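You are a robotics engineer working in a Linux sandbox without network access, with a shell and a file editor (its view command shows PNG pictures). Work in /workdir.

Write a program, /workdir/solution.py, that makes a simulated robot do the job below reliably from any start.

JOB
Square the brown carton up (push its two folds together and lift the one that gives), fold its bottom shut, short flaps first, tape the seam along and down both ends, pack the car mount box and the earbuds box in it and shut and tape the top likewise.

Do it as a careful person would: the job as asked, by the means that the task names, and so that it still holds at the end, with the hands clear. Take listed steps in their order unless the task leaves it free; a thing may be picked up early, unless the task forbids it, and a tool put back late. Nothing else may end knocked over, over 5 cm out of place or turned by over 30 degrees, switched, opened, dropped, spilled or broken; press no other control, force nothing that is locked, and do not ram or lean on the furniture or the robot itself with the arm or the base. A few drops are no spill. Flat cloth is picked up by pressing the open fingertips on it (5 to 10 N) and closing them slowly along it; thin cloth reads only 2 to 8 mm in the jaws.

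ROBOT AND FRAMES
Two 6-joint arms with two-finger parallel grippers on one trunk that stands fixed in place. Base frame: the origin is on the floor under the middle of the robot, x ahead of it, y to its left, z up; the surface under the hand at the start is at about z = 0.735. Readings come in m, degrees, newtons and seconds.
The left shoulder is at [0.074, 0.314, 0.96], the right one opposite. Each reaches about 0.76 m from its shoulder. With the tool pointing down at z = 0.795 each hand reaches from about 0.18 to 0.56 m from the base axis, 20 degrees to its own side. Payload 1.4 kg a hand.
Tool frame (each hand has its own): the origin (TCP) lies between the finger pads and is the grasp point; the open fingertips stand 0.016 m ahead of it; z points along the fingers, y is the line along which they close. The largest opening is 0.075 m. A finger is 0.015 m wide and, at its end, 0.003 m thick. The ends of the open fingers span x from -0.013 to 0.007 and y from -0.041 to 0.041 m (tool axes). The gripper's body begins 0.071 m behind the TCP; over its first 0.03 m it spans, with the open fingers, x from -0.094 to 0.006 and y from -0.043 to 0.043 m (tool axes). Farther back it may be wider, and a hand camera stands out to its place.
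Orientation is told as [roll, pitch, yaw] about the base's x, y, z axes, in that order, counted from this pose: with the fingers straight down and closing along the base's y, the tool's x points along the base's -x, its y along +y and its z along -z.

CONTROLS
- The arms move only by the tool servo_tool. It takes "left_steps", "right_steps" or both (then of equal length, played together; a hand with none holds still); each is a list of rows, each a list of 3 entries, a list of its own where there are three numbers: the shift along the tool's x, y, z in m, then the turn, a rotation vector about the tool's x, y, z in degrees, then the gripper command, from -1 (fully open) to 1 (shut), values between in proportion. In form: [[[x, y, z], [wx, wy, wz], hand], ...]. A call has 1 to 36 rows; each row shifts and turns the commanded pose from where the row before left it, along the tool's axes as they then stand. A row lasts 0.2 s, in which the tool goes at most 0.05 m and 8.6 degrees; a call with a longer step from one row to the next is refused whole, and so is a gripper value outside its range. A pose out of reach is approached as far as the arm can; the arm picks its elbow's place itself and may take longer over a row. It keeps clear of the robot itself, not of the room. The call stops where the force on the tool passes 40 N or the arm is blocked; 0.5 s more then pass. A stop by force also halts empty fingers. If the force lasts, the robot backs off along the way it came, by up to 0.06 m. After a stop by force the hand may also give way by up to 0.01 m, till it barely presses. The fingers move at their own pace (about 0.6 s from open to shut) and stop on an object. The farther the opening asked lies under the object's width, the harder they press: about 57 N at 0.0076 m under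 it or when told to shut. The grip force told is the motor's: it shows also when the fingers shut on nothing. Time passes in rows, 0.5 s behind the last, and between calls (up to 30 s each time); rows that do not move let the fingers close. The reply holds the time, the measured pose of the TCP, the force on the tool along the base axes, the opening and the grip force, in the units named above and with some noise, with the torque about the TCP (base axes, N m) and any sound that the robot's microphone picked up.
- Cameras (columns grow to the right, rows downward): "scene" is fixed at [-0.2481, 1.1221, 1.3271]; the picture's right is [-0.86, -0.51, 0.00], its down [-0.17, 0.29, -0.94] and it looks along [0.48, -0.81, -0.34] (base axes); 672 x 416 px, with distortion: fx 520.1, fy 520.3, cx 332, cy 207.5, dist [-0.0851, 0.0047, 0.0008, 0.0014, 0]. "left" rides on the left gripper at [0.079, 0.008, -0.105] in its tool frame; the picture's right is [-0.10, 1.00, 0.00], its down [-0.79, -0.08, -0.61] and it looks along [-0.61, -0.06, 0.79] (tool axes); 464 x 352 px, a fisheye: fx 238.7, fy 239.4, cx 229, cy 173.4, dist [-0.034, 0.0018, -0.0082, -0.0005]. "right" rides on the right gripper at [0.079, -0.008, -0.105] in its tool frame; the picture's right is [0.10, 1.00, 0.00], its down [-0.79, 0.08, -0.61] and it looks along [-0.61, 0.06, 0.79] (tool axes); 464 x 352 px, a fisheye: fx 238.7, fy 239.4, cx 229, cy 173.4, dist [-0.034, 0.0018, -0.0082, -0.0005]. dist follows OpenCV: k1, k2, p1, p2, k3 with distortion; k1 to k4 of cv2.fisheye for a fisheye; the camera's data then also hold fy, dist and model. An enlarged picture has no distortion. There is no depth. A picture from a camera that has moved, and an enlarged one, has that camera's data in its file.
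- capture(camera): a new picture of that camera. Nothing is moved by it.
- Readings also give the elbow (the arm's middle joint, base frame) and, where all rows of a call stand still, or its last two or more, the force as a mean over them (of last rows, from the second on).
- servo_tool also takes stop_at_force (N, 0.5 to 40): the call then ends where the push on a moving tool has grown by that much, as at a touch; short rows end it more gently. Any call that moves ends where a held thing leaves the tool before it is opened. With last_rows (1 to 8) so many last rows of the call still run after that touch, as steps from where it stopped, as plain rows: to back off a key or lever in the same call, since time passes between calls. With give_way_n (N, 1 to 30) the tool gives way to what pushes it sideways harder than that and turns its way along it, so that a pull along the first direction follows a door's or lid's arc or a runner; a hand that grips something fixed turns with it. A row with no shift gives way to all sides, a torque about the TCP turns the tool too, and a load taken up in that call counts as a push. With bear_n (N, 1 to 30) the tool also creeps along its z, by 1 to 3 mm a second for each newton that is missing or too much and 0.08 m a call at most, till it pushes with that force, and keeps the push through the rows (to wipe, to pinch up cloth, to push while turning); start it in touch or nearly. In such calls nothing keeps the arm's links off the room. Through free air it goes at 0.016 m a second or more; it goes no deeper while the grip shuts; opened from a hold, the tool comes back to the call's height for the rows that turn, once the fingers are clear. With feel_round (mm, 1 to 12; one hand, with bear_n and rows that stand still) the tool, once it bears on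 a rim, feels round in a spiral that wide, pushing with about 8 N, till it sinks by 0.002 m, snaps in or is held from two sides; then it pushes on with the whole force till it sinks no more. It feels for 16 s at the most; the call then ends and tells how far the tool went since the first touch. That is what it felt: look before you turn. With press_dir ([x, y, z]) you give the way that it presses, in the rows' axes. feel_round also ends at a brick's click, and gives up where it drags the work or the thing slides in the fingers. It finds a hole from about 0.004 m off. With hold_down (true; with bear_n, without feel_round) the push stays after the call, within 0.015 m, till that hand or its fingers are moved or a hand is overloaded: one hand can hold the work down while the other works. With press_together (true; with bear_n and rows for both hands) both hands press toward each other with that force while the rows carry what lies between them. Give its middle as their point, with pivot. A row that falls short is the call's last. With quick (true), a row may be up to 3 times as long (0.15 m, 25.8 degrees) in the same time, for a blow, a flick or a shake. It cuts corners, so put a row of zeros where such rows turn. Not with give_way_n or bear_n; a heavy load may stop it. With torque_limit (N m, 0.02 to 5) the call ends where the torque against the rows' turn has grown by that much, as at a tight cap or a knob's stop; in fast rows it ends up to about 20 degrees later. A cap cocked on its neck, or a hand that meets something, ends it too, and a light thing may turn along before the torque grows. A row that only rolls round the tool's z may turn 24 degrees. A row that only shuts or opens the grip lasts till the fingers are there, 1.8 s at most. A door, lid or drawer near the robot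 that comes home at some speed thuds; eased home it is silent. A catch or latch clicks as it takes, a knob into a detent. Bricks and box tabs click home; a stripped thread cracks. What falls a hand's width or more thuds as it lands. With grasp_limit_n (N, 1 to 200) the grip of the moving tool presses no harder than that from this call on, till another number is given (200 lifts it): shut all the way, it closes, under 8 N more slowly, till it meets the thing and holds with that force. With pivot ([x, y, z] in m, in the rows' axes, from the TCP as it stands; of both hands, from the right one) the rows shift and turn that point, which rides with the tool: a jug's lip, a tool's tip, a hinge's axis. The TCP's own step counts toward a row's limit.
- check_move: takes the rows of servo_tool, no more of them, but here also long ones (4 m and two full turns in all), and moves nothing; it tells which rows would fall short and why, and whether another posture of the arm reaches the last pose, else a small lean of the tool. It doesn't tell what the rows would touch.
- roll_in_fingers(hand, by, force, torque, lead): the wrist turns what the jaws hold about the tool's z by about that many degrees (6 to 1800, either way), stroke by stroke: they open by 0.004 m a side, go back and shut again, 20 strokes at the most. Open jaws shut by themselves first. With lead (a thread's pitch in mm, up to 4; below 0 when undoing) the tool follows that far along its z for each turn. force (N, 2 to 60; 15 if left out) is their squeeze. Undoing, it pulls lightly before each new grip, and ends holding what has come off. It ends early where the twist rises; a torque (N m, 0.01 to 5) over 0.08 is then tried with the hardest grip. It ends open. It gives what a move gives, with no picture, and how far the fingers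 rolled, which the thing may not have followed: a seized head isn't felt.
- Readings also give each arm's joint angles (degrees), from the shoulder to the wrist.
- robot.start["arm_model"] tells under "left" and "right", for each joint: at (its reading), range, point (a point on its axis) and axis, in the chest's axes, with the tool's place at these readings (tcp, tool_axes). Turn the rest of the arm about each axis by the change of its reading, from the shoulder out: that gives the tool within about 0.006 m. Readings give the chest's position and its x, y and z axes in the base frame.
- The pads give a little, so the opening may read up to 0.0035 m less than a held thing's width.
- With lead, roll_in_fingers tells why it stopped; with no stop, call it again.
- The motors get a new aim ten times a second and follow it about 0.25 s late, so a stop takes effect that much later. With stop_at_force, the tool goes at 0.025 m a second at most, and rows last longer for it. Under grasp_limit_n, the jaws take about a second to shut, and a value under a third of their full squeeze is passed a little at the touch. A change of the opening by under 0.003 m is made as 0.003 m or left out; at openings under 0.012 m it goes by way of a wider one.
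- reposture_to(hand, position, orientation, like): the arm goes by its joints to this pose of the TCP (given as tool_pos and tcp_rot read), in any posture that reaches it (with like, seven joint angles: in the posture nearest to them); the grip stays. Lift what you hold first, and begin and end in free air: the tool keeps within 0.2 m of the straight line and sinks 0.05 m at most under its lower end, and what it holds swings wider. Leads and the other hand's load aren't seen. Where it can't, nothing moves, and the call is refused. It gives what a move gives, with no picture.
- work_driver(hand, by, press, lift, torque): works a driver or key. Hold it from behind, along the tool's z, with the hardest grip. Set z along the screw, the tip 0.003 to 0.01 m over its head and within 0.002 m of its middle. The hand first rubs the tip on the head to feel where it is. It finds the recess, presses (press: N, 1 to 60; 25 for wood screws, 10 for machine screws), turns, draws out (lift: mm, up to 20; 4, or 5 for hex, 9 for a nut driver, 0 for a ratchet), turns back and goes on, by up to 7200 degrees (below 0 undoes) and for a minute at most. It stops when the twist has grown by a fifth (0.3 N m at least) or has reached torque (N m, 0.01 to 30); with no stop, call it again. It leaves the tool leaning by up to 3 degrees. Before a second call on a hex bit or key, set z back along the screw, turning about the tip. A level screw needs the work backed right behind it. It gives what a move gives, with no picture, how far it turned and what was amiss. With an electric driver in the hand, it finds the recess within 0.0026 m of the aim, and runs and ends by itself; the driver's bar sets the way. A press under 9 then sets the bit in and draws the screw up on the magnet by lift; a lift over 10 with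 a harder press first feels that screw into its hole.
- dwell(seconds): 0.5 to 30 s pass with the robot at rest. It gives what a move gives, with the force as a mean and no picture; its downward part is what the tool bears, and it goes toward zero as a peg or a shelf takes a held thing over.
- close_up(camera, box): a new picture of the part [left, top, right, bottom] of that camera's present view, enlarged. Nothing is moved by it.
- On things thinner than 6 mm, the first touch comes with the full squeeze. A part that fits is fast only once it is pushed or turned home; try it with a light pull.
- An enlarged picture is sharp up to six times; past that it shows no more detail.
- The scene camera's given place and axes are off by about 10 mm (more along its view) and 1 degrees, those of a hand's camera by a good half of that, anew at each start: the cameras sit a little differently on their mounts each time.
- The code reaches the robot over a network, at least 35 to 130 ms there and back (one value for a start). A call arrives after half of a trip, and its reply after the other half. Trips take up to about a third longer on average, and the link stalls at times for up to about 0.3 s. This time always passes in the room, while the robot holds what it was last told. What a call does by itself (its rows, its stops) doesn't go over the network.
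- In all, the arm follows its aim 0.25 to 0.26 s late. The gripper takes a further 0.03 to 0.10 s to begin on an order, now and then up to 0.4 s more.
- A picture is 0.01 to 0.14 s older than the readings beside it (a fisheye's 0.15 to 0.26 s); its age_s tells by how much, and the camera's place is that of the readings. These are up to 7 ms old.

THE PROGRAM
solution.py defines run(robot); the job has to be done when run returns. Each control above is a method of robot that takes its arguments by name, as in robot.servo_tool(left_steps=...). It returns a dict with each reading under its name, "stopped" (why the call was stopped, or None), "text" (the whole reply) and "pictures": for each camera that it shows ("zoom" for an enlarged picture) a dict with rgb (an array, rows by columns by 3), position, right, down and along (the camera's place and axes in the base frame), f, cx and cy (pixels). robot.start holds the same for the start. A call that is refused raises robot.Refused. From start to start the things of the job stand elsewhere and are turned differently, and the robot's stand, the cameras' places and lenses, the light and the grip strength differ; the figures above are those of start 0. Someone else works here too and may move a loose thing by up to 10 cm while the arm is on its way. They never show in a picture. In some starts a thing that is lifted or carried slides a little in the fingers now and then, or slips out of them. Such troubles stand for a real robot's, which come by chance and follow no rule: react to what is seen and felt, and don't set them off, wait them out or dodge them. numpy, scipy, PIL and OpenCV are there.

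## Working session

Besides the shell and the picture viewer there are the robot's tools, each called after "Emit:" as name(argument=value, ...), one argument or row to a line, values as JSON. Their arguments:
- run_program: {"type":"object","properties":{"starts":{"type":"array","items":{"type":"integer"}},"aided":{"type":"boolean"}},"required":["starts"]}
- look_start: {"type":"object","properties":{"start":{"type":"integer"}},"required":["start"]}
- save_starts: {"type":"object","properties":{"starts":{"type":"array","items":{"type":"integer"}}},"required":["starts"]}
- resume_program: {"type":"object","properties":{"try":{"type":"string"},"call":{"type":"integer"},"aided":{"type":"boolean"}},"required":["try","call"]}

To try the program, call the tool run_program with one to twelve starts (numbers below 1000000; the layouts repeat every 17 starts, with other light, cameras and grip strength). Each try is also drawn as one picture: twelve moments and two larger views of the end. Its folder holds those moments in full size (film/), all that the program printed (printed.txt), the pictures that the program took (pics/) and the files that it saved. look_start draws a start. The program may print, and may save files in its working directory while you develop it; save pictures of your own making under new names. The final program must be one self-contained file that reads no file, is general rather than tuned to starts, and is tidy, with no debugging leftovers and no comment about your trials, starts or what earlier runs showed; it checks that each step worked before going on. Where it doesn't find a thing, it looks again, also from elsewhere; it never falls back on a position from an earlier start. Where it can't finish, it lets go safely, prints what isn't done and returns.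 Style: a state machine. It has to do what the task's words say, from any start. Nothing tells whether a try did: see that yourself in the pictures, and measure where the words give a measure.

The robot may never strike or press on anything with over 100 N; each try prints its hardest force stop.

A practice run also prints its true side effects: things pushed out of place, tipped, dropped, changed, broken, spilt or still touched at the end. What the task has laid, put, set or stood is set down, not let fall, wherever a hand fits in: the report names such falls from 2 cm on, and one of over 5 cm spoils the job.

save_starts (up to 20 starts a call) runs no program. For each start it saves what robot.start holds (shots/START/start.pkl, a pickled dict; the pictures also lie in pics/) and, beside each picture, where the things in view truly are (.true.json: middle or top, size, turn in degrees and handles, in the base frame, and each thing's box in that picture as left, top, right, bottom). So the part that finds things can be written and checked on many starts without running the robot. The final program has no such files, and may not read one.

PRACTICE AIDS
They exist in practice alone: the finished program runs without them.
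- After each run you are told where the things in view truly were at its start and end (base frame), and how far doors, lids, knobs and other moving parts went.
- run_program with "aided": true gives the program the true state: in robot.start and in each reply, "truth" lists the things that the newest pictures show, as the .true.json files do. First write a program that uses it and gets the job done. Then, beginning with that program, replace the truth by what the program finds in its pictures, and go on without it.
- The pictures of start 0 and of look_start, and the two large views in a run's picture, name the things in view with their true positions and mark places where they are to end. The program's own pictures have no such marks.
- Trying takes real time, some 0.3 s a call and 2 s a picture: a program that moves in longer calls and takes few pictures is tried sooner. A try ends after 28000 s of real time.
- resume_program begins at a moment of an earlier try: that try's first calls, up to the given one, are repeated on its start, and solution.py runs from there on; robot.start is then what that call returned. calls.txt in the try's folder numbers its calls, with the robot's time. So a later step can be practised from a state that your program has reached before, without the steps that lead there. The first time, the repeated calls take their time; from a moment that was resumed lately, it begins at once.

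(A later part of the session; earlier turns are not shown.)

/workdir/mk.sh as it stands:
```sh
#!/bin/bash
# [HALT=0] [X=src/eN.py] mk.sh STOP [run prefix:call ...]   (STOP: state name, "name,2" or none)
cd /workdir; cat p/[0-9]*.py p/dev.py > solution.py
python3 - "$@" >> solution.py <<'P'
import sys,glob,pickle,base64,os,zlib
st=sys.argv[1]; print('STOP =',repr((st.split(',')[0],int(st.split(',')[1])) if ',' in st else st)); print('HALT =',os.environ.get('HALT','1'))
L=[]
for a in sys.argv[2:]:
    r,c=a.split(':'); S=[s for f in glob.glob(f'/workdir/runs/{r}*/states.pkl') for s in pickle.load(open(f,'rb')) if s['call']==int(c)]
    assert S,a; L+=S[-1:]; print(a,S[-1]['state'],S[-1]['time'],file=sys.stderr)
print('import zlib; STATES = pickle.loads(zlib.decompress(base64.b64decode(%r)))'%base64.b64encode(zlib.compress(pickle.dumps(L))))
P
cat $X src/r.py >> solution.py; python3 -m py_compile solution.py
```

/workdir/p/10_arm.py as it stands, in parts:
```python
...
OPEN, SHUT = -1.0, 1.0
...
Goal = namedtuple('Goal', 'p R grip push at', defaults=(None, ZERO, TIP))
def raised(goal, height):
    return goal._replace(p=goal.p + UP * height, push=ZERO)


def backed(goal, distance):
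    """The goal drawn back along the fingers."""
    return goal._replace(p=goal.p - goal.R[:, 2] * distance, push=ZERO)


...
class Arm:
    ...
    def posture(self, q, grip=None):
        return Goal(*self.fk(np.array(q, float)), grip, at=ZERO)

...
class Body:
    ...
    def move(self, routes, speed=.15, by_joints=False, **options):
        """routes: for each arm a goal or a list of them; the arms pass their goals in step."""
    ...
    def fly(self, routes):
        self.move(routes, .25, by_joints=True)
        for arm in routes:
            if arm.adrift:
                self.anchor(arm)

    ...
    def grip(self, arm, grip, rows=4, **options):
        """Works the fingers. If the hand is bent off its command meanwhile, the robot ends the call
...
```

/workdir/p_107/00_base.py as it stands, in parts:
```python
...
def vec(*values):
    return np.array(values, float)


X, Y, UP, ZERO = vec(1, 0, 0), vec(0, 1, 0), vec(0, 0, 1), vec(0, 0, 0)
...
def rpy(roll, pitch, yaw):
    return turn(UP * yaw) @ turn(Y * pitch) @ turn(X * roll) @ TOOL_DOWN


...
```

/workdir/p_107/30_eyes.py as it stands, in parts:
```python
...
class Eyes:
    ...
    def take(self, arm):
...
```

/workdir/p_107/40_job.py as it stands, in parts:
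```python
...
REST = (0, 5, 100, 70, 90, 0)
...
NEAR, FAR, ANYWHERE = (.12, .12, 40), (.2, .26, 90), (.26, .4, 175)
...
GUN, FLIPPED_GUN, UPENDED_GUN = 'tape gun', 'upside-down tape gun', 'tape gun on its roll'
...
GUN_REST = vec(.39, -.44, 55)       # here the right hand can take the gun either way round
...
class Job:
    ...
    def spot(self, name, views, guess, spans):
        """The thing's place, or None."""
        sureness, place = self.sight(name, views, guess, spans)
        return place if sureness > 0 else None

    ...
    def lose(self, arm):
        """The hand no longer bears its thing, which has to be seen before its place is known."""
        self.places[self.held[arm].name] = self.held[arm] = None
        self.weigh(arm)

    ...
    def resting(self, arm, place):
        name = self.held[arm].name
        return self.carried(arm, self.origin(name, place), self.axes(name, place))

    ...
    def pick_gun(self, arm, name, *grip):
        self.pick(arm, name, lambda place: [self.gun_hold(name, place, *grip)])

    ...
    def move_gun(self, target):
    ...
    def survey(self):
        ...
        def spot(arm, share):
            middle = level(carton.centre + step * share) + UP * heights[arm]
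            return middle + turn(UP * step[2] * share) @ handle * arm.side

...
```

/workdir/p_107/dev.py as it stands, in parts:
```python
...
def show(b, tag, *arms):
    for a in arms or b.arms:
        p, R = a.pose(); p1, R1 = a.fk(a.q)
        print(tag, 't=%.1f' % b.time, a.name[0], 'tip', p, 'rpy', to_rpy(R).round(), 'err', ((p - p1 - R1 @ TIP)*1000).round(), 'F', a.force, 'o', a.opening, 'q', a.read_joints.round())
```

```bash
cd /workdir && cut -c1-260 runs/110_start47/log.txt; cut -c1-170 runs/110_start47/trace.txt
```

```text
free t=3.6 l tip [0.362 0.521 0.804] rpy [  0. -51.  30.] err [2. 1. 4.] F [1.5 0.6 1.3] o 0.0 q [-39.  13. 151. -34.  83.  -6.]
press t=5.8 l tip [0.288 0.469 0.679] rpy [ -2. -31.  32.] err [-72. -51. -58.] F [-0.7 -0.8 -1. ] o 0.0 q [-39.  36. 154. -41.  84.  -6.]
opened adrift=False t=7.6 l tip [0.288 0.469 0.678] rpy [ -2. -31.  32.] err [-72. -51. -59.] F [-0.4 -0.3 -0.1] o 0.0749 q [-39.  36. 154. -41.  84.  -6.]
up t=9.0 l tip [0.361 0.521 0.801] rpy [  0. -50.  30.] err [1. 1. 1.] F [-0.7 -0.9 -3. ] o 0.0749 q [-39.  13. 151. -34.  83.  -6.]
rest t=11.2 l tip [0.332 0.3   0.959] rpy [-0. -5.  0.] err [-1. -0.  0.] F [-2.7  1.6 -2.1] o 0.0749 q [  0.   5. 100.  70.  90.   0.]
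anchored adrift=False t=12.0 l tip [0.333 0.3   0.959] rpy [ 0. -5. -0.] err [-1. -0.  1.] F [ 0.6  0.  -1.1] o 0.0749 q [  0.   5. 100.  70.  90.   0.]
free t=14.5 l tip [0.359 0.519 0.797] rpy [ -0. -50.  30.] err [-1. -1. -3.] F [ 0.8 -0.3  2.9] o 0.0 q [-39.  13. 151. -34.  83.  -6.]
TEXT 15.9 ["left hand out of reach, approached as far as the arm can: row 4 (row 4: the arm would meet the robot's body; short by 0.011 m and 2.0 degrees)"]
== survey t=16 call 8
#1 t=4 experiment:2098 l n=15 p [0.362 0.521 0.804] rpy [  0. -51.  30.] err [2. 1. 4.] rot [ 0. -1.  0.] F [2. 1. 1.] o 0.000 L2/0
#2 t=6 experiment:2099 l n=7 p [0.288 0.469 0.679] rpy [ -2. -31.  32.] err [-72. -51. -58.] rot [-11.  15.   1.] F [-1. -1. -1.] o 0.000 L2/0
#3 t=8 experiment:2100 l n=4 p [0.288 0.469 0.678] rpy [ -2. -31.  32.] err [-72. -51. -59.] rot [-11.  15.   1.] F [-0. -0. -0.] o 0.075 L2/0
#4 t=9 experiment:2101 l n=4 p [0.361 0.521 0.801] rpy [  0. -50.  30.] err [1. 1. 1.] rot [ 0. -0. -0.] F [-1. -1. -3.] o 0.075 L7/0
#5 t=11 experiment:2102 l n=8 p [0.331 0.3   0.975] rpy [-0. -5.  0.] err [-1. -0.  0.] rot [ 0. -0.  0.] F [-3.  2. -2.] o 0.075 L6/0
#6 t=12 experiment:2103 l n=1 p [0.331 0.3   0.975] rpy [ 0. -5. -0.] err [-1. -0.  1.] rot [ 0. -0.  0.] F [ 1.  0. -1.] o 0.075 L6/0
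#7 t=14 experiment:2098 l n=8 p [0.359 0.519 0.797] rpy [ -0. -50.  30.] err [-1. -1. -3.] rot [-0.  0.  0.] F [ 1. -0.  3.] o 0.000 L3/0
#8 t=16 experiment:2099 l n=7 p [0.311 0.484 0.722] rpy [ -2. -36.  32.] err [-49. -36. -15.] rot [-8. 11.  1.] F [0. 0. 1.] o 0.000 L14/2
```

```bash
cd /workdir && cat > src/e_adrift.py <<'E'

def experiment(job):
    b, arm = job.body, job.left
    for force in (9, 14):
        g = Goal(vec(.5, .29, .80), rpy(0, -45, 0), SHUT)
        b.fly({arm: g}); show(b, 'free', arm)
        b.move({arm: g._replace(p=vec(.5, .29, .737), push=-UP * force)}, .05); show(b, 'press', arm)
        b.grip(arm, OPEN); show(b, 'opened adrift=%s' % arm.adrift, arm)
        b.move({arm: g._replace(grip=OPEN)}); show(b, 'up', arm)
        b.move({arm: arm.posture(REST)}, .2, True); show(b, 'rest', arm)
        b.fly({arm: arm.posture(REST)}); show(b, 'anchored adrift=%s' % arm.adrift, arm)
E
HALT=0 X=src/e_adrift.py ./mk.sh none
```

```text
(no output)
```

Emit:
run_program(
  starts=[47],
  aided=true,
)

```text
start 47: the program crashed; ended at 5 s after 2 calls; force stops 1, the hardest at 40 N; side effects: none; picture: runs/111_start47/film.png
truly, at the start (base frame, m): car mount box middle [0.374, 0.132, 0.765], turned -52.0 degrees; brown carton inside top [0.443, -0.162, 0.819], turned -89.0 degrees; earbuds box middle [0.58, 0.041, 0.757], turned -157.0 degrees; brown carton front bottom flap middle [0.399, -0.162, 0.743], turned to 0.0 degrees (shut 90.0, open 0.0); brown carton left bottom flap middle [0.402, -0.127, 0.749], turned to 0.0 degrees (shut 90.0, open 0.0); brown carton back bottom flap middle [0.4, -0.312, 0.752], turned to 0.0 degrees (shut 90.0, open 0.0); brown carton left wall middle [0.487, -0.126, 0.749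], turned to 2.0 degrees (shut 90.0, open 0.0); brown carton back wall middle [0.489, -0.311, 0.752], turned to 178.0 degrees (shut 90.0, open 0.0); packing board middle [0.538, -0.236, 0.738], turned -89.0 degrees; brown carton left top flap middle [0.572, -0.125, 0.749], turned to 0.0 degrees (shut 90.0, open 0.0); brown carton front top flap middle [0.576, -0.16, 0.743], turned to 0.0 degrees (shut 90.0, open 0.0); brown carton back top flap middle [0.578, -0.31, 0.752], turned to 0.0 degrees (shut 90.0, open 0.0)
truly, at the end (base frame, m): car mount box middle [0.374, 0.132, 0.765], turned -52.0 degrees; brown carton inside top [0.443, -0.162, 0.819], turned -89.0 degrees; earbuds box middle [0.58, 0.041, 0.757], turned -157.0 degrees; brown carton front bottom flap middle [0.399, -0.162, 0.743], turned to 0.0 degrees (shut 90.0, open 0.0); brown carton left bottom flap middle [0.402, -0.127, 0.749], turned to 0.0 degrees (shut 90.0, open 0.0); brown carton back bottom flap middle [0.4, -0.312, 0.752], turned to 0.0 degrees (shut 90.0, open 0.0); brown carton left wall middle [0.487, -0.126, 0.749], turned to 2.0 degrees (shut 90.0, open 0.0); short pink lead middle [0.569, 0.538, 0.737]; brown carton back wall middle [0.489, -0.311, 0.752], turned to 178.0 degrees (shut 90.0, open 0.0); packing board middle [0.538, -0.236, 0.738], turned -89.0 degrees; narrow pink plug middle [0.652, 0.519, 0.739], turned -90.0 degrees; brown carton left top flap middle [0.572, -0.125, 0.749], turned to 0.0 degrees (shut 90.0, open 0.0); brown carton front top flap middle [0.576, -0.16, 0.743], turned to 0.0 degrees (shut 90.0, open 0.0); brown carton back top flap middle [0.578, -0.31, 0.752], turned to 0.0 degrees (shut 90.0, open 0.0); wide pink plug middle [0.651, 0.559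, 0.739], turned -90.0 degrees; short blue lead middle [0.569, 0.623, 0.737]
truly, parts that move: brown carton front bottom flap turns from 90 (shut) to 0 (open) degrees: 0 at the start, 0 to 0 on the way, 0 at the end; brown carton left bottom flap turns from 90 (shut) to 0 (open) degrees: 0 at the start, 0 to 0 on the way, 0 at the end; brown carton back bottom flap turns from 90 (shut) to 0 (open) degrees: 0 at the start, 0 to 0 on the way, 0 at the end; brown carton left wall turns from 90 (shut) to 0 (open) degrees: 2 at the start, 2 to 2 on the way, 2 at the end; brown carton back wall turns from 90 (shut) to 0 (open) degrees: 178 at the start, 178 to 178 on the way, 178 at the end; brown carton left top flap turns from 90 (shut) to 0 (open) degrees: 0 at the start, 0 to 0 on the way, 0 at the end; brown carton front top flap turns from 90 (shut) to 0 (open) degrees: 0 at the start, 0 to 0 on the way, 0 at the end; brown carton back top flap turns from 90 (shut) to 0 (open) degrees: 0 at the start, 0 to 0 on the way, 0 at the end
Traceback (most recent call last):
  File "solution.py", line 2185, in run
    try: experiment(job)
         ~~~~~~~~~~^^^^^
  File "solution.py", line 2099, in experiment
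    b.move({arm: g._replace(p=vec(.5, .29, .737), push=-UP * force)}, .05); show(b, 'press', arm)
    ~~~~~~^^^^^^^^^^^^^^^^^^^^^^^^^^^^^^^^^^^^^^^^^^^^^^^^^^^^^^^^^^^^^^^^
  File "solution.py", line 2209, in _dev_move
    return _move(self, routes, *a, **k)
  File "solution.py", line 336, in move
    self.play({arm: plan[1:] for arm, plan in plans.items()}, **options)
    ~~~~~~~~~^^^^^^^^^^^^^^^^^^^^^^^^^^^^^^^^^^^^^^^^^^^^^^^^^^^^^^^^^^^
  File "solution.py", line 2198, in _dev_play
    try: return _play(self, plans, **o)
                ~~~~~^^^^^^^^^^^^^^^^^^
  File "solution.py", line 306, in play
    raise Trouble(reply['stopped'])
<run_path>.Trouble: stopped in row 6 (left hand): the force on the tool passed its limit at 40 N (the readings are from after the stop); the commanded pose is now the measured one
```

```bash
cd /workdir && cut -c1-260 runs/111_start47/log.txt; cut -c1-170 runs/111_start47/trace.txt
```

```text
free t=2.8 l tip [0.499 0.292 0.801] rpy [  0. -45.   0.] err [-1.  2.  1.] F [0.9 0.1 1.8] o 0.0 q [  2.  23. 129. -17.  91.   1.]
STOPPED 4.5 stopped in row 6 (left hand): the force on the tool passed its limit at 40 N (the readings are from after the stop); the commanded pose is now the measured one
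== survey t=4 call 2
#1 t=3 experiment:2098 l n=11 p [0.499 0.292 0.801] rpy [  0. -45.   0.] err [-1.  2.  1.] rot [0. 0. 0.] F [1. 0. 2.] o 0.000 L7/0
#2 t=4 experiment:2099 l n=7 p [0.47  0.291 0.74 ] rpy [  0. -38.   0.] err [-30.   1.   3.] rot [0. 7. 0.] F [-1. -0. -1.] o 0.000 L0/0
```

```bash
cd /workdir && sed -i 's/rpy(0, -45, 0)/rpy(-40, 0, 0)/; s/vec(.5, .29/vec(.42, .27/g; s/for force in (9, 14)/for force in (8, 12)/' src/e_adrift.py && HALT=0 X=src/e_adrift.py ./mk.sh none
```

```text
(no output)
```

Emit:
run_program(
  starts=[47],
  aided=true,
)

```text
start 47: the program ran to its end; ended at 20 s after 12 calls; force stops 0; side effects: none; picture: runs/112_start47/film.png
truly, at the start (base frame, m): car mount box middle [0.374, 0.132, 0.765], turned -52.0 degrees; brown carton inside top [0.443, -0.162, 0.819], turned -89.0 degrees; earbuds box middle [0.58, 0.041, 0.757], turned -157.0 degrees; brown carton front bottom flap middle [0.399, -0.162, 0.743], turned to 0.0 degrees (shut 90.0, open 0.0); brown carton left bottom flap middle [0.402, -0.127, 0.749], turned to 0.0 degrees (shut 90.0, open 0.0); brown carton back bottom flap middle [0.4, -0.312, 0.752], turned to 0.0 degrees (shut 90.0, open 0.0); brown carton left wall middle [0.487, -0.126, 0.749], turned to 2.0 degrees (shut 90.0, open 0.0); brown carton back wall middle [0.489, -0.311, 0.752], turned to 178.0 degrees (shut 90.0, open 0.0); packing board middle [0.538, -0.236, 0.738], turned -89.0 degrees; brown carton left top flap middle [0.572, -0.125, 0.749], turned to 0.0 degrees (shut 90.0, open 0.0); brown carton front top flap middle [0.576, -0.16, 0.743], turned to 0.0 degrees (shut 90.0, open 0.0); brown carton back top flap middle [0.578, -0.31, 0.752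], turned to 0.0 degrees (shut 90.0, open 0.0)
truly, at the end (base frame, m): car mount box middle [0.374, 0.132, 0.765], turned -52.0 degrees; brown carton inside top [0.443, -0.162, 0.819], turned -89.0 degrees; earbuds box middle [0.58, 0.041, 0.757], turned -157.0 degrees; brown carton front bottom flap middle [0.399, -0.162, 0.743], turned to 0.0 degrees (shut 90.0, open 0.0); brown carton left bottom flap middle [0.402, -0.127, 0.749], turned to 0.0 degrees (shut 90.0, open 0.0); brown carton back bottom flap middle [0.4, -0.312, 0.752], turned to 0.0 degrees (shut 90.0, open 0.0); brown carton left wall middle [0.487, -0.126, 0.749], turned to 2.0 degrees (shut 90.0, open 0.0); brown carton back wall middle [0.489, -0.311, 0.752], turned to 178.0 degrees (shut 90.0, open 0.0); packing board middle [0.538, -0.236, 0.738], turned -89.0 degrees; brown carton left top flap middle [0.572, -0.125, 0.749], turned to 0.0 degrees (shut 90.0, open 0.0); brown carton front top flap middle [0.576, -0.16, 0.743], turned to 0.0 degrees (shut 90.0, open 0.0); brown carton back top flap middle [0.578, -0.31, 0.752], turned to 0.0 degrees (shut 90.0, open 0.0); short pink lead middle [0.569, 0.538, 0.737]
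truly, parts that move: brown carton front bottom flap turns from 90 (shut) to 0 (open) degrees: 0 at the start, 0 to 0 on the way, 0 at the end; brown carton left bottom flap turns from 90 (shut) to 0 (open) degrees: 0 at the start, 0 to 0 on the way, 0 at the end; brown carton back bottom flap turns from 90 (shut) to 0 (open) degrees: 0 at the start, 0 to 0 on the way, 0 at the end; brown carton left wall turns from 90 (shut) to 0 (open) degrees: 2 at the start, 2 to 2 on the way, 2 at the end; brown carton back wall turns from 90 (shut) to 0 (open) degrees: 178 at the start, 178 to 178 on the way, 178 at the end; brown carton left top flap turns from 90 (shut) to 0 (open) degrees: 0 at the start, 0 to 0 on the way, 0 at the end; brown carton front top flap turns from 90 (shut) to 0 (open) degrees: 0 at the start, 0 to 0 on the way, 0 at the end; brown carton back top flap turns from 90 (shut) to 0 (open) degrees: 0 at the start, 0 to 0 on the way, 0 at the end
```

```bash
cd /workdir && cut -c1-260 runs/112_start47/log.txt; cut -c1-170 runs/112_start47/trace.txt
```

```text
free t=2.4 l tip [0.417 0.271 0.799] rpy [-40.   0.  -0.] err [-3.  1. -1.] F [-4.1 -1.5  1.4] o 0.0 q [-12.  46.  89.  55.  51. -16.]
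press t=4.5 l tip [0.418 0.28  0.735] rpy [-37.  -1.  -1.] err [-2. 10. -2.] F [-2.8  0.6 13.1] o 0.0 q [-12.  53.  91.  45.  54. -17.]
opened adrift=False t=6.3 l tip [0.42  0.256 0.761] rpy [-45.   1.   2.] err [  0. -14.  24.] F [-0.8 -1.1 16.7] o 0.0737 q [-12.  53.  90.  49.  46. -15.]
up t=7.6 l tip [0.425 0.265 0.808] rpy [-42.  -1.   1.] err [ 5. -5.  8.] F [ 2.1 -0.4 -2.3] o 0.0746 q [-12.  46.  88.  55.  49. -15.]
rest t=9.5 l tip [0.332 0.299 0.959] rpy [ 0. -5. -0.] err [-2. -1.  0.] F [1.4 0.6 0.2] o 0.0746 q [  0.   5. 100.  70.  90.   0.]
anchored adrift=False t=10.3 l tip [0.332 0.299 0.959] rpy [ 0. -5.  0.] err [-1. -1.  0.] F [2.7 1.4 0.6] o 0.0746 q [  0.   4. 100.  70.  90.   0.]
free t=12.2 l tip [0.421 0.271 0.799] rpy [-40.  -0.   0.] err [ 1.  1. -1.] F [-5.3 -3.1  1.2] o 0.0 q [-12.  46.  89.  55.  51. -16.]
press t=14.2 l tip [0.416 0.282 0.734] rpy [-37.  -0.  -1.] err [-4. 12. -3.] F [-2.8  1.1 16. ] o 0.0 q [-13.  54.  90.  46.  54. -17.]
opened adrift=False t=16.0 l tip [0.419 0.258 0.76 ] rpy [-45.   1.   1.] err [ -1. -12.  23.] F [ 2.1 -1.1 22.5] o 0.0734 q [-12.  53.  90.  49.  46. -15.]
up t=17.3 l tip [0.423 0.266 0.808] rpy [-42.  -0.   1.] err [ 3. -4.  8.] F [ 3.2  1.4 -2. ] o 0.0749 q [-12.  46.  89.  55.  49. -15.]
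rest t=19.1 l tip [0.333 0.301 0.959] rpy [-0. -5.  0.] err [-1.  1.  1.] F [3.6 0.7 1.2] o 0.0749 q [ -0.   5. 100.  70.  90.  -0.]
anchored adrift=False t=19.9 l tip [0.333 0.301 0.959] rpy [-0. -5.  0.] err [-1.  1.  1.] F [2.3 1.  0.7] o 0.0749 q [ -0.   5. 100.  70.  90.  -0.]
== survey t=20 call 12
#1 t=2 experiment:2098 l n=9 p [0.417 0.271 0.799] rpy [-40.   0.  -0.] err [-3.  1. -1.] rot [0. 0. 0.] F [-4. -2.  1.] o 0.000 L5/0
#2 t=4 experiment:2099 l n=7 p [0.418 0.28  0.735] rpy [-37.  -1.  -1.] err [-2. 10. -2.] rot [ 3. -1. -1.] F [-3.  1. 13.] o 0.000 L33/2
#3 t=6 experiment:2100 l n=4 p [0.42  0.256 0.761] rpy [-45.   1.   2.] err [  0. -14.  24.] rot [-5.  1.  2.] F [-1. -1. 17.] o 0.074 L63/11
#4 t=8 experiment:2101 l n=3 p [0.425 0.265 0.808] rpy [-42.  -1.   1.] err [ 5. -5.  8.] rot [-2. -1.  1.] F [ 2. -0. -2.] o 0.075 L6/1
#5 t=10 experiment:2102 l n=6 p [0.331 0.299 0.975] rpy [ 0. -5. -0.] err [-2. -1.  0.] rot [ 0. -0.  0.] F [1. 1. 0.] o 0.075 L4/0
#6 t=10 experiment:2103 l n=1 p [0.331 0.299 0.975] rpy [ 0. -5.  0.] err [-2. -1.  0.] rot [ 0. -0.  0.] F [3. 1. 1.] o 0.075 L4/0
#7 t=12 experiment:2098 l n=6 p [0.421 0.271 0.799] rpy [-40.  -0.   0.] err [ 1.  1. -1.] rot [ 0. -0.  0.] F [-5. -3.  1.] o 0.000 L4/0
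#8 t=14 experiment:2099 l n=7 p [0.416 0.282 0.734] rpy [-37.  -0.  -1.] err [-4. 12. -3.] rot [ 3. -0. -1.] F [-3.  1. 16.] o 0.000 L45/5
#9 t=16 experiment:2100 l n=4 p [0.419 0.258 0.76 ] rpy [-45.   1.   1.] err [ -1. -12.  23.] rot [-5.  1.  1.] F [ 2. -1. 22.] o 0.073 L76/13
#10 t=17 experiment:2101 l n=3 p [0.423 0.266 0.808] rpy [-42.  -0.   1.] err [ 3. -4.  8.] rot [-2. -0.  1.] F [ 3.  1. -2.] o 0.075 L7/1
#11 t=19 experiment:2102 l n=6 p [0.331 0.301 0.975] rpy [-0. -5.  0.] err [-1.  1.  1.] rot [-0. -0.  0.] F [4. 1. 1.] o 0.075 L4/0
#12 t=20 experiment:2103 l n=1 p [0.331 0.301 0.975] rpy [-0. -5.  0.] err [-1.  1.  1.] rot [-0. -0.  0.] F [2. 1. 1.] o 0.075 L4/0
```

```bash
cd /workdir && cat > src/e_adrift.py <<'E'

def experiment(job):
    b, arm = job.body, job.right
    job.survey(); job.move_gun(GUN_REST)
    for force in (2, 4, 6):
        job.pick_gun(arm, GUN, 1, 25)
        g = job.resting(arm, GUN_REST)
        b.move({arm: raised(g, .03)}); b.move({arm: g}, .04); job.lose(arm)
        b.move({arm: g._replace(push=-UP * force)}, .04); show(b, 'press', arm)
        b.grip(arm, OPEN, grasp_limit_n=200); show(b, 'opened adrift=%s' % arm.adrift, arm)
        b.move({arm: backed(g, .11)._replace(grip=OPEN)}); show(b, 'up', arm)
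        job.places[GUN] = job.spot(GUN, [job.eyes.take(arm)], GUN_REST, NEAR)
        b.move({arm: arm.posture(REST)}, .2, True); show(b, 'rest', arm)
        b.fly({arm: arm.posture(REST)}); show(b, 'anchored adrift=%s' % arm.adrift, arm)
E
HALT=0 X=src/e_adrift.py ./mk.sh none
```

```text
(no output)
```

Emit:
run_program(
  starts=[47],
  aided=true,
)

```text
start 47: the program ran to its end; ended at 155 s after 88 calls; force stops 0; side effects: none; picture: runs/113_start47/film.png
truly, at the start (base frame, m): car mount box middle [0.374, 0.132, 0.765], turned -52.0 degrees; brown carton inside top [0.443, -0.162, 0.819], turned -89.0 degrees; earbuds box middle [0.58, 0.041, 0.757], turned -157.0 degrees; brown carton front bottom flap middle [0.399, -0.162, 0.743], turned to 0.0 degrees (shut 90.0, open 0.0); brown carton left bottom flap middle [0.402, -0.127, 0.749], turned to 0.0 degrees (shut 90.0, open 0.0); brown carton back bottom flap middle [0.4, -0.312, 0.752], turned to 0.0 degrees (shut 90.0, open 0.0); brown carton left wall middle [0.487, -0.126, 0.749], turned to 2.0 degrees (shut 90.0, open 0.0); brown carton back wall middle [0.489, -0.311, 0.752], turned to 178.0 degrees (shut 90.0, open 0.0); packing board middle [0.538, -0.236, 0.738], turned -89.0 degrees; brown carton left top flap middle [0.572, -0.125, 0.749], turned to 0.0 degrees (shut 90.0, open 0.0); brown carton front top flap middle [0.576, -0.16, 0.743], turned to 0.0 degrees (shut 90.0, open 0.0); brown carton back top flap middle [0.578, -0.31, 0.752], turned to 0.0 degrees (shut 90.0, open 0.0)
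truly, at the end (base frame, m): brown carton middle [0.489, -0.161, 0.747], turned -90.0 degrees; car mount box middle [0.374, 0.132, 0.765], turned -52.0 degrees; brown carton inside top [0.444, -0.163, 0.823], turned -90.0 degrees; earbuds box middle [0.58, 0.041, 0.757], turned -157.0 degrees; red tape gun middle [0.424, -0.354, 0.78], turned 66.0 degrees; brown carton back bottom flap middle [0.399, -0.31, 0.75], turned to 0.4 degrees (shut 90.0, open 0.0); brown carton back wall middle [0.488, -0.311, 0.75], turned to 178.0 degrees (shut 90.0, open 0.0); brown carton front bottom flap middle [0.4, -0.16, 0.747], turned to -0.0 degrees (shut 90.0, open 0.0); brown carton left bottom flap middle [0.404, -0.126, 0.754], turned to 0.0 degrees (shut 90.0, open 0.0); packing board middle [0.538, -0.236, 0.738], turned -89.0 degrees; brown carton left wall middle [0.489, -0.126, 0.754], turned to 2.0 degrees (shut 90.0, open 0.0); brown carton back top flap middle [0.577, -0.312, 0.75], turned to 0.0 degrees (shut 90.0, open 0.0); brown carton front top flap middle [0.578, -0.162, 0.747], turned to -0.0 degrees (shut 90.0, open 0.0); brown carton left top flap middle [0.574, -0.127, 0.754], turned to 0.0 degrees (shut 90.0, open 0.0); short pink lead middle [0.569, 0.538, 0.737]
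truly, parts that move: brown carton front bottom flap turns from 90 (shut) to 0 (open) degrees: 0 at the start, 0 to 0 on the way, -0 at the end; brown carton left bottom flap turns from 90 (shut) to 0 (open) degrees: 0 at the start, 0 to 0 on the way, 0 at the end; brown carton back bottom flap turns from 90 (shut) to 0 (open) degrees: 0 at the start, 0 to 0.5 on the way, 0.4 at the end; brown carton left wall turns from 90 (shut) to 0 (open) degrees: 2 at the start, 2 to 2 on the way, 2 at the end; brown carton back wall turns from 90 (shut) to 0 (open) degrees: 178 at the start, 178 to 178 on the way, 178 at the end; brown carton left top flap turns from 90 (shut) to 0 (open) degrees: 0 at the start, 0 to 0 on the way, 0 at the end; brown carton front top flap turns from 90 (shut) to 0 (open) degrees: 0 at the start, 0 to 0 on the way, -0 at the end; brown carton back top flap turns from 90 (shut) to 0 (open) degrees: 0 at the start, 0 to 0 on the way, 0 at the end
```

```bash
cd /workdir && grep -v "spot" runs/113_start47/log.txt | cut -c1-260; grep experiment runs/113_start47/trace.txt | cut -c1-170
```

```text
press t=84.4 r tip [ 0.41  -0.409  0.755] rpy [  -0.   25. -125.] err [-0.  1. -1.] F [0.9 0.  6.1] o 0.0218 q [-36.  38. 116.  24.  64.  87.]
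opened adrift=False t=86.2 r tip [ 0.413 -0.414  0.754] rpy [   1.   25. -125.] err [ 3. -3. -2.] F [-0.7 -0.2  2.9] o 0.0746 q [-37.  38. 116.  23.  64.  88.]
up t=87.7 r tip [ 0.386 -0.448  0.858] rpy [   0.   25. -125.] err [2. 1. 2.] F [-0.2  0.3 -1.9] o 0.0746 q [-44.  25. 108.  48.  64.  79.]
rest t=93.9 r tip [ 0.339 -0.303  0.96 ] rpy [ 0. -5. -0.] err [ 0. -0.  1.] F [ 0.9 -0.9 -0.9] o 0.0746 q [ -0.   5. 100.  67.  89.  -1.]
anchored adrift=False t=94.7 r tip [ 0.339 -0.303  0.96 ] rpy [ 0. -5. -0.] err [ 0. -0.  1.] F [ 1.1 -1.  -0.4] o 0.0746 q [ -0.   5. 100.  67.  89.  -1.]
press t=114.4 r tip [ 0.407 -0.411  0.754] rpy [  -0.   25. -125.] err [-3.  0. -2.] F [-1.2  1.   8.3] o 0.0218 q [-37.  38. 116.  24.  64.  87.]
opened adrift=False t=116.2 r tip [ 0.417 -0.42   0.754] rpy [   2.   25. -125.] err [ 7. -9. -1.] F [ 2.  -0.6  5. ] o 0.0749 q [-37.  38. 116.  21.  64.  88.]
up t=117.7 r tip [ 0.384 -0.45   0.856] rpy [   0.   25. -125.] err [ 1. -1.  1.] F [-0.8  2.2 -2. ] o 0.0749 q [-44.  26. 107.  48.  64.  79.]
rest t=124.1 r tip [ 0.339 -0.303  0.959] rpy [-0. -5.  0.] err [-0.  0.  1.] F [ 0.1 -0.9 -1.4] o 0.0749 q [ -0.   5. 100.  67.  89.  -1.]
anchored adrift=False t=124.9 r tip [ 0.339 -0.303  0.959] rpy [-0. -5.  0.] err [-0.  0.  1.] F [ 0.7  0.2 -1. ] o 0.0749 q [ -0.   5. 100.  67.  89.  -1.]
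press t=144.7 r tip [ 0.409 -0.412  0.754] rpy [  -0.   25. -126.] err [-2. -1. -2.] F [ 0.7 -1.8  8.4] o 0.0218 q [-37.  38. 116.  23.  64.  88.]
opened adrift=False t=146.1 r tip [ 0.419 -0.42   0.754] rpy [   2.   25. -125.] err [ 8. -9. -2.] F [ 2.5 -1.   5.3] o 0.0749 q [-37.  38. 116.  21.  64.  88.]
up t=147.5 r tip [ 0.384 -0.448  0.858] rpy [   0.   25. -125.] err [0. 1. 3.] F [ 0.8  0.5 -1.6] o 0.0749 q [-44.  25. 107.  48.  64.  79.]
rest t=153.8 r tip [ 0.338 -0.303  0.96 ] rpy [ 0. -5. -0.] err [-1.  0.  1.] F [ 1.2  0.3 -0.3] o 0.0749 q [ -0.   5. 100.  67.  89.  -1.]
anchored adrift=False t=154.7 r tip [ 0.338 -0.303  0.96 ] rpy [ 0. -5. -0.] err [-1.  0.  1.] F [ 1.4 -0.5 -0.8] o 0.0749 q [ -0.   5. 100.  67.  89.  -1.]
== survey t=155 call 88
#47 t=82 experiment:2100 r n=2 p [ 0.39  -0.436  0.801] rpy [   0.   26. -125.] err [-0.  4.  1.] rot [ 1. -1.  0.] F [ 2. -1. -7.] o 0.022 L23/4
#48 t=84 experiment:2100 r n=4 p [ 0.39  -0.437  0.77 ] rpy [  -0.   26. -125.] err [0. 3. 0.] rot [ 1. -1. -0.] F [ 1. -0.  1.] o 0.022 L13/4
#49 t=84 experiment:2101 r n=1 p [ 0.39  -0.439  0.769] rpy [  -0.   25. -125.] err [-0.  1. -1.] rot [ 0. -0. -0.] F [1. 0. 6.] o 0.022 L14/2
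#50 t=86 experiment:2102 r n=4 p [ 0.392 -0.443  0.768] rpy [   1.   25. -125.] err [ 2. -3. -2.] rot [-0. -1. -1.] F [-1. -0.  3.] o 0.075 L16/2
#51 t=88 experiment:2103 r n=4 p [ 0.365 -0.477  0.871] rpy [   0.   25. -125.] err [2. 1. 2.] rot [-0. -0. -0.] F [-0.  0. -2.] o 0.075 L8/1
#53 t=94 experiment:2105 r n=17 p [ 0.338 -0.303  0.975] rpy [ 0. -5. -0.] err [ 0. -0.  1.] rot [ 0. -0. -0.] F [ 1. -1. -1.] o 0.075 L5/1
#54 t=95 experiment:2106 r n=1 p [ 0.338 -0.303  0.976] rpy [ 0. -5. -0.] err [ 0. -0.  1.] rot [ 0. -0. -0.] F [ 1. -1. -0.] o 0.075 L5/1
#64 t=112 experiment:2100 r n=2 p [ 0.391 -0.439  0.803] rpy [   0.   26. -125.] err [1. 1. 3.] rot [ 0. -1.  0.] F [ 2. -1. -6.] o 0.022 L22/4
#65 t=114 experiment:2100 r n=4 p [ 0.388 -0.438  0.77 ] rpy [  -0.   26. -125.] err [-2.  2.  0.] rot [ 1. -0.  0.] F [ 2. -1. -3.] o 0.022 L14/4
#66 t=114 experiment:2101 r n=1 p [ 0.387 -0.44   0.768] rpy [  -0.   25. -125.] err [-3.  0. -2.] rot [ 0.  0. -0.] F [-1.  1.  8.] o 0.022 L18/3
#67 t=116 experiment:2102 r n=4 p [ 0.396 -0.448  0.769] rpy [   2.   25. -125.] err [ 6. -8. -1.] rot [-1. -2. -1.] F [ 2. -1.  5.] o 0.075 L27/5
#68 t=118 experiment:2103 r n=4 p [ 0.364 -0.479  0.871] rpy [   0.   25. -125.] err [ 1. -1.  1.] rot [ 0. -0. -0.] F [-1.  2. -2.] o 0.075 L9/1
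#70 t=124 experiment:2105 r n=17 p [ 0.337 -0.303  0.975] rpy [-0. -5.  0.] err [-0.  0.  1.] rot [-0. -0.  0.] F [ 0. -1. -1.] o 0.075 L6/0
#71 t=125 experiment:2106 r n=1 p [ 0.337 -0.303  0.975] rpy [-0. -5.  0.] err [-0.  0.  1.] rot [-0. -0.  0.] F [ 1.  0. -1.] o 0.075 L6/0
#81 t=142 experiment:2100 r n=2 p [ 0.391 -0.439  0.802] rpy [   0.   26. -125.] err [1. 1. 2.] rot [ 1. -1.  0.] F [ 1. -0. -5.] o 0.022 L23/4
#82 t=144 experiment:2100 r n=4 p [ 0.39  -0.439  0.771] rpy [   0.   26. -125.] err [-0.  1.  1.] rot [ 1. -0.  0.] F [-2.  1. -1.] o 0.022 L14/4
#83 t=145 experiment:2101 r n=1 p [ 0.388 -0.441  0.768] rpy [  -0.   25. -126.] err [-2. -1. -2.] rot [ 0.  0. -1.] F [ 1. -2.  8.] o 0.022 L21/3
#84 t=146 experiment:2102 r n=4 p [ 0.397 -0.448  0.768] rpy [   2.   25. -125.] err [ 7. -8. -2.] rot [-1. -2. -1.] F [ 2. -1.  5.] o 0.075 L33/6
#85 t=148 experiment:2103 r n=4 p [ 0.363 -0.477  0.872] rpy [   0.   25. -125.] err [-0.  1.  3.] rot [ 0. -0. -0.] F [ 1.  0. -2.] o 0.075 L8/1
#87 t=154 experiment:2105 r n=17 p [ 0.337 -0.303  0.976] rpy [ 0. -5. -0.] err [-1. -0.  1.] rot [ 0. -0. -0.] F [ 1.  0. -0.] o 0.075 L5/1
#88 t=155 experiment:2106 r n=1 p [ 0.337 -0.303  0.976] rpy [ 0. -5. -0.] err [-1.  0.  1.] rot [ 0. -0. -0.] F [ 1. -0. -1.] o 0.075 L5/1
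```

```bash
cd /workdir && for f in runs/09[6-9]*/log.txt runs/10[0-8]*/log.txt; do n=$(grep -c "^== square" $f); t=$(grep -E "^[a-z_]+: " $f | sort | uniq -c | tr -s ' ' | tr '\n' ';'); [ "$n" -gt 0 -o -n "$t" ] && echo "$(dirname $f | cut -d/ -f2) sq=$n $t"; done | cut -c1-250
```

```text
096_start12 sq=1  6 make_room: there is no room for the earbuds box; 1 pack: the earbuds box has slid in the fingers; 1 pack: there is no room for the earbuds box; 1 tape: stopped in row 6 (right hand): the held thing left the tool; the commanded pos
096_start20 sq=1  1 tape: stopped in row 4 (right hand): the held thing left the tool; the commanded pose is now the measured one; 2 tape: the tape has not stuck;
096_start21 sq=0  6 place_flat: the flat carton does not slide into place;
096_start22 sq=1  1 return_gun: a pose was out of reach; 1 tape: stopped in row 4 (right hand): the held thing left the tool; the commanded pose is now the measured one;
096_start25 sq=1  1 tape: a pose was out of reach; 1 tape: stopped in row 4 (right hand): the held thing left the tool; the commanded pose is now the measured one;
096_start29 sq=1  1 ease_creases: the carton does not stay square;
096_start31 sq=1  1 place_flat: stopped in row 14 (left hand): the force on the tool passed its limit at 40 N (the readings are from after the stop); the commanded pose is now the measured one;
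096_start32 sq=1 
096_start34 sq=3  2 square: the carton does not open; 1 tape: stopped in row 5 (right hand): the held thing left the tool; the commanded pose is now the measured one; 5 tape: the tape gun is not found;
096_start35 sq=1 
096_start36 sq=1  1 tape: stopped in row 2 (right hand): the held thing left the tool; the commanded pose is now the measured one;
096_start37 sq=1 
097_start20 sq=1  1 make_room: stopped in row 3 (left hand): the held thing left the tool; the commanded pose is now the measured one;
097_start21 sq=1 
097_start23 sq=1 
097_start24 sq=1 
097_start26 sq=1 
097_start27 sq=1 
097_start28 sq=1 
097_start30 sq=1 
097_start31 sq=2  1 square: stopped in row 1 (right hand): the force on the tool passed its limit at 40 N (the readings are from after the stop); the commanded pose is now the measured one;
097_start33 sq=1 
097_start34 sq=2  1 square: the carton does not open;
099_start34 sq=0  6 return_gun: the upside-down tape gun cannot be taken where it is;
105_start34 sq=0  1 return_gun: the right hand does not reach [ 0.43 -0.45 0.84]; 5 return_gun: the tape gun cannot be taken where it is;
107_start12 sq=0  1 pack: the earbuds box has slid in the fingers;
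108_start38 sq=1 
108_start39 sq=1 
108_start40 sq=1 
108_start42 sq=1  2 tape: a pose was out of reach; 1 tape: stopped in row 5 (right hand): the held thing left the tool; the commanded pose is now the measured one; 1 tape: the tape gun has slid in the fingers;
108_start43 sq=2  1 pack: the left hand is held up; 1 square: the carton does not open;
108_start44 sq=1 
108_start45 sq=1 
108_start46 sq=1 
108_start47 sq=1  1 tip_up: a pose was out of reach;
108_start48 sq=2  1 square: the carton does not open;
108_start49 sq=1  1 tape: stopped in row 6 (right hand): the held thing left the tool; the commanded pose is now the measured one;
108_start50 sq=1 
```

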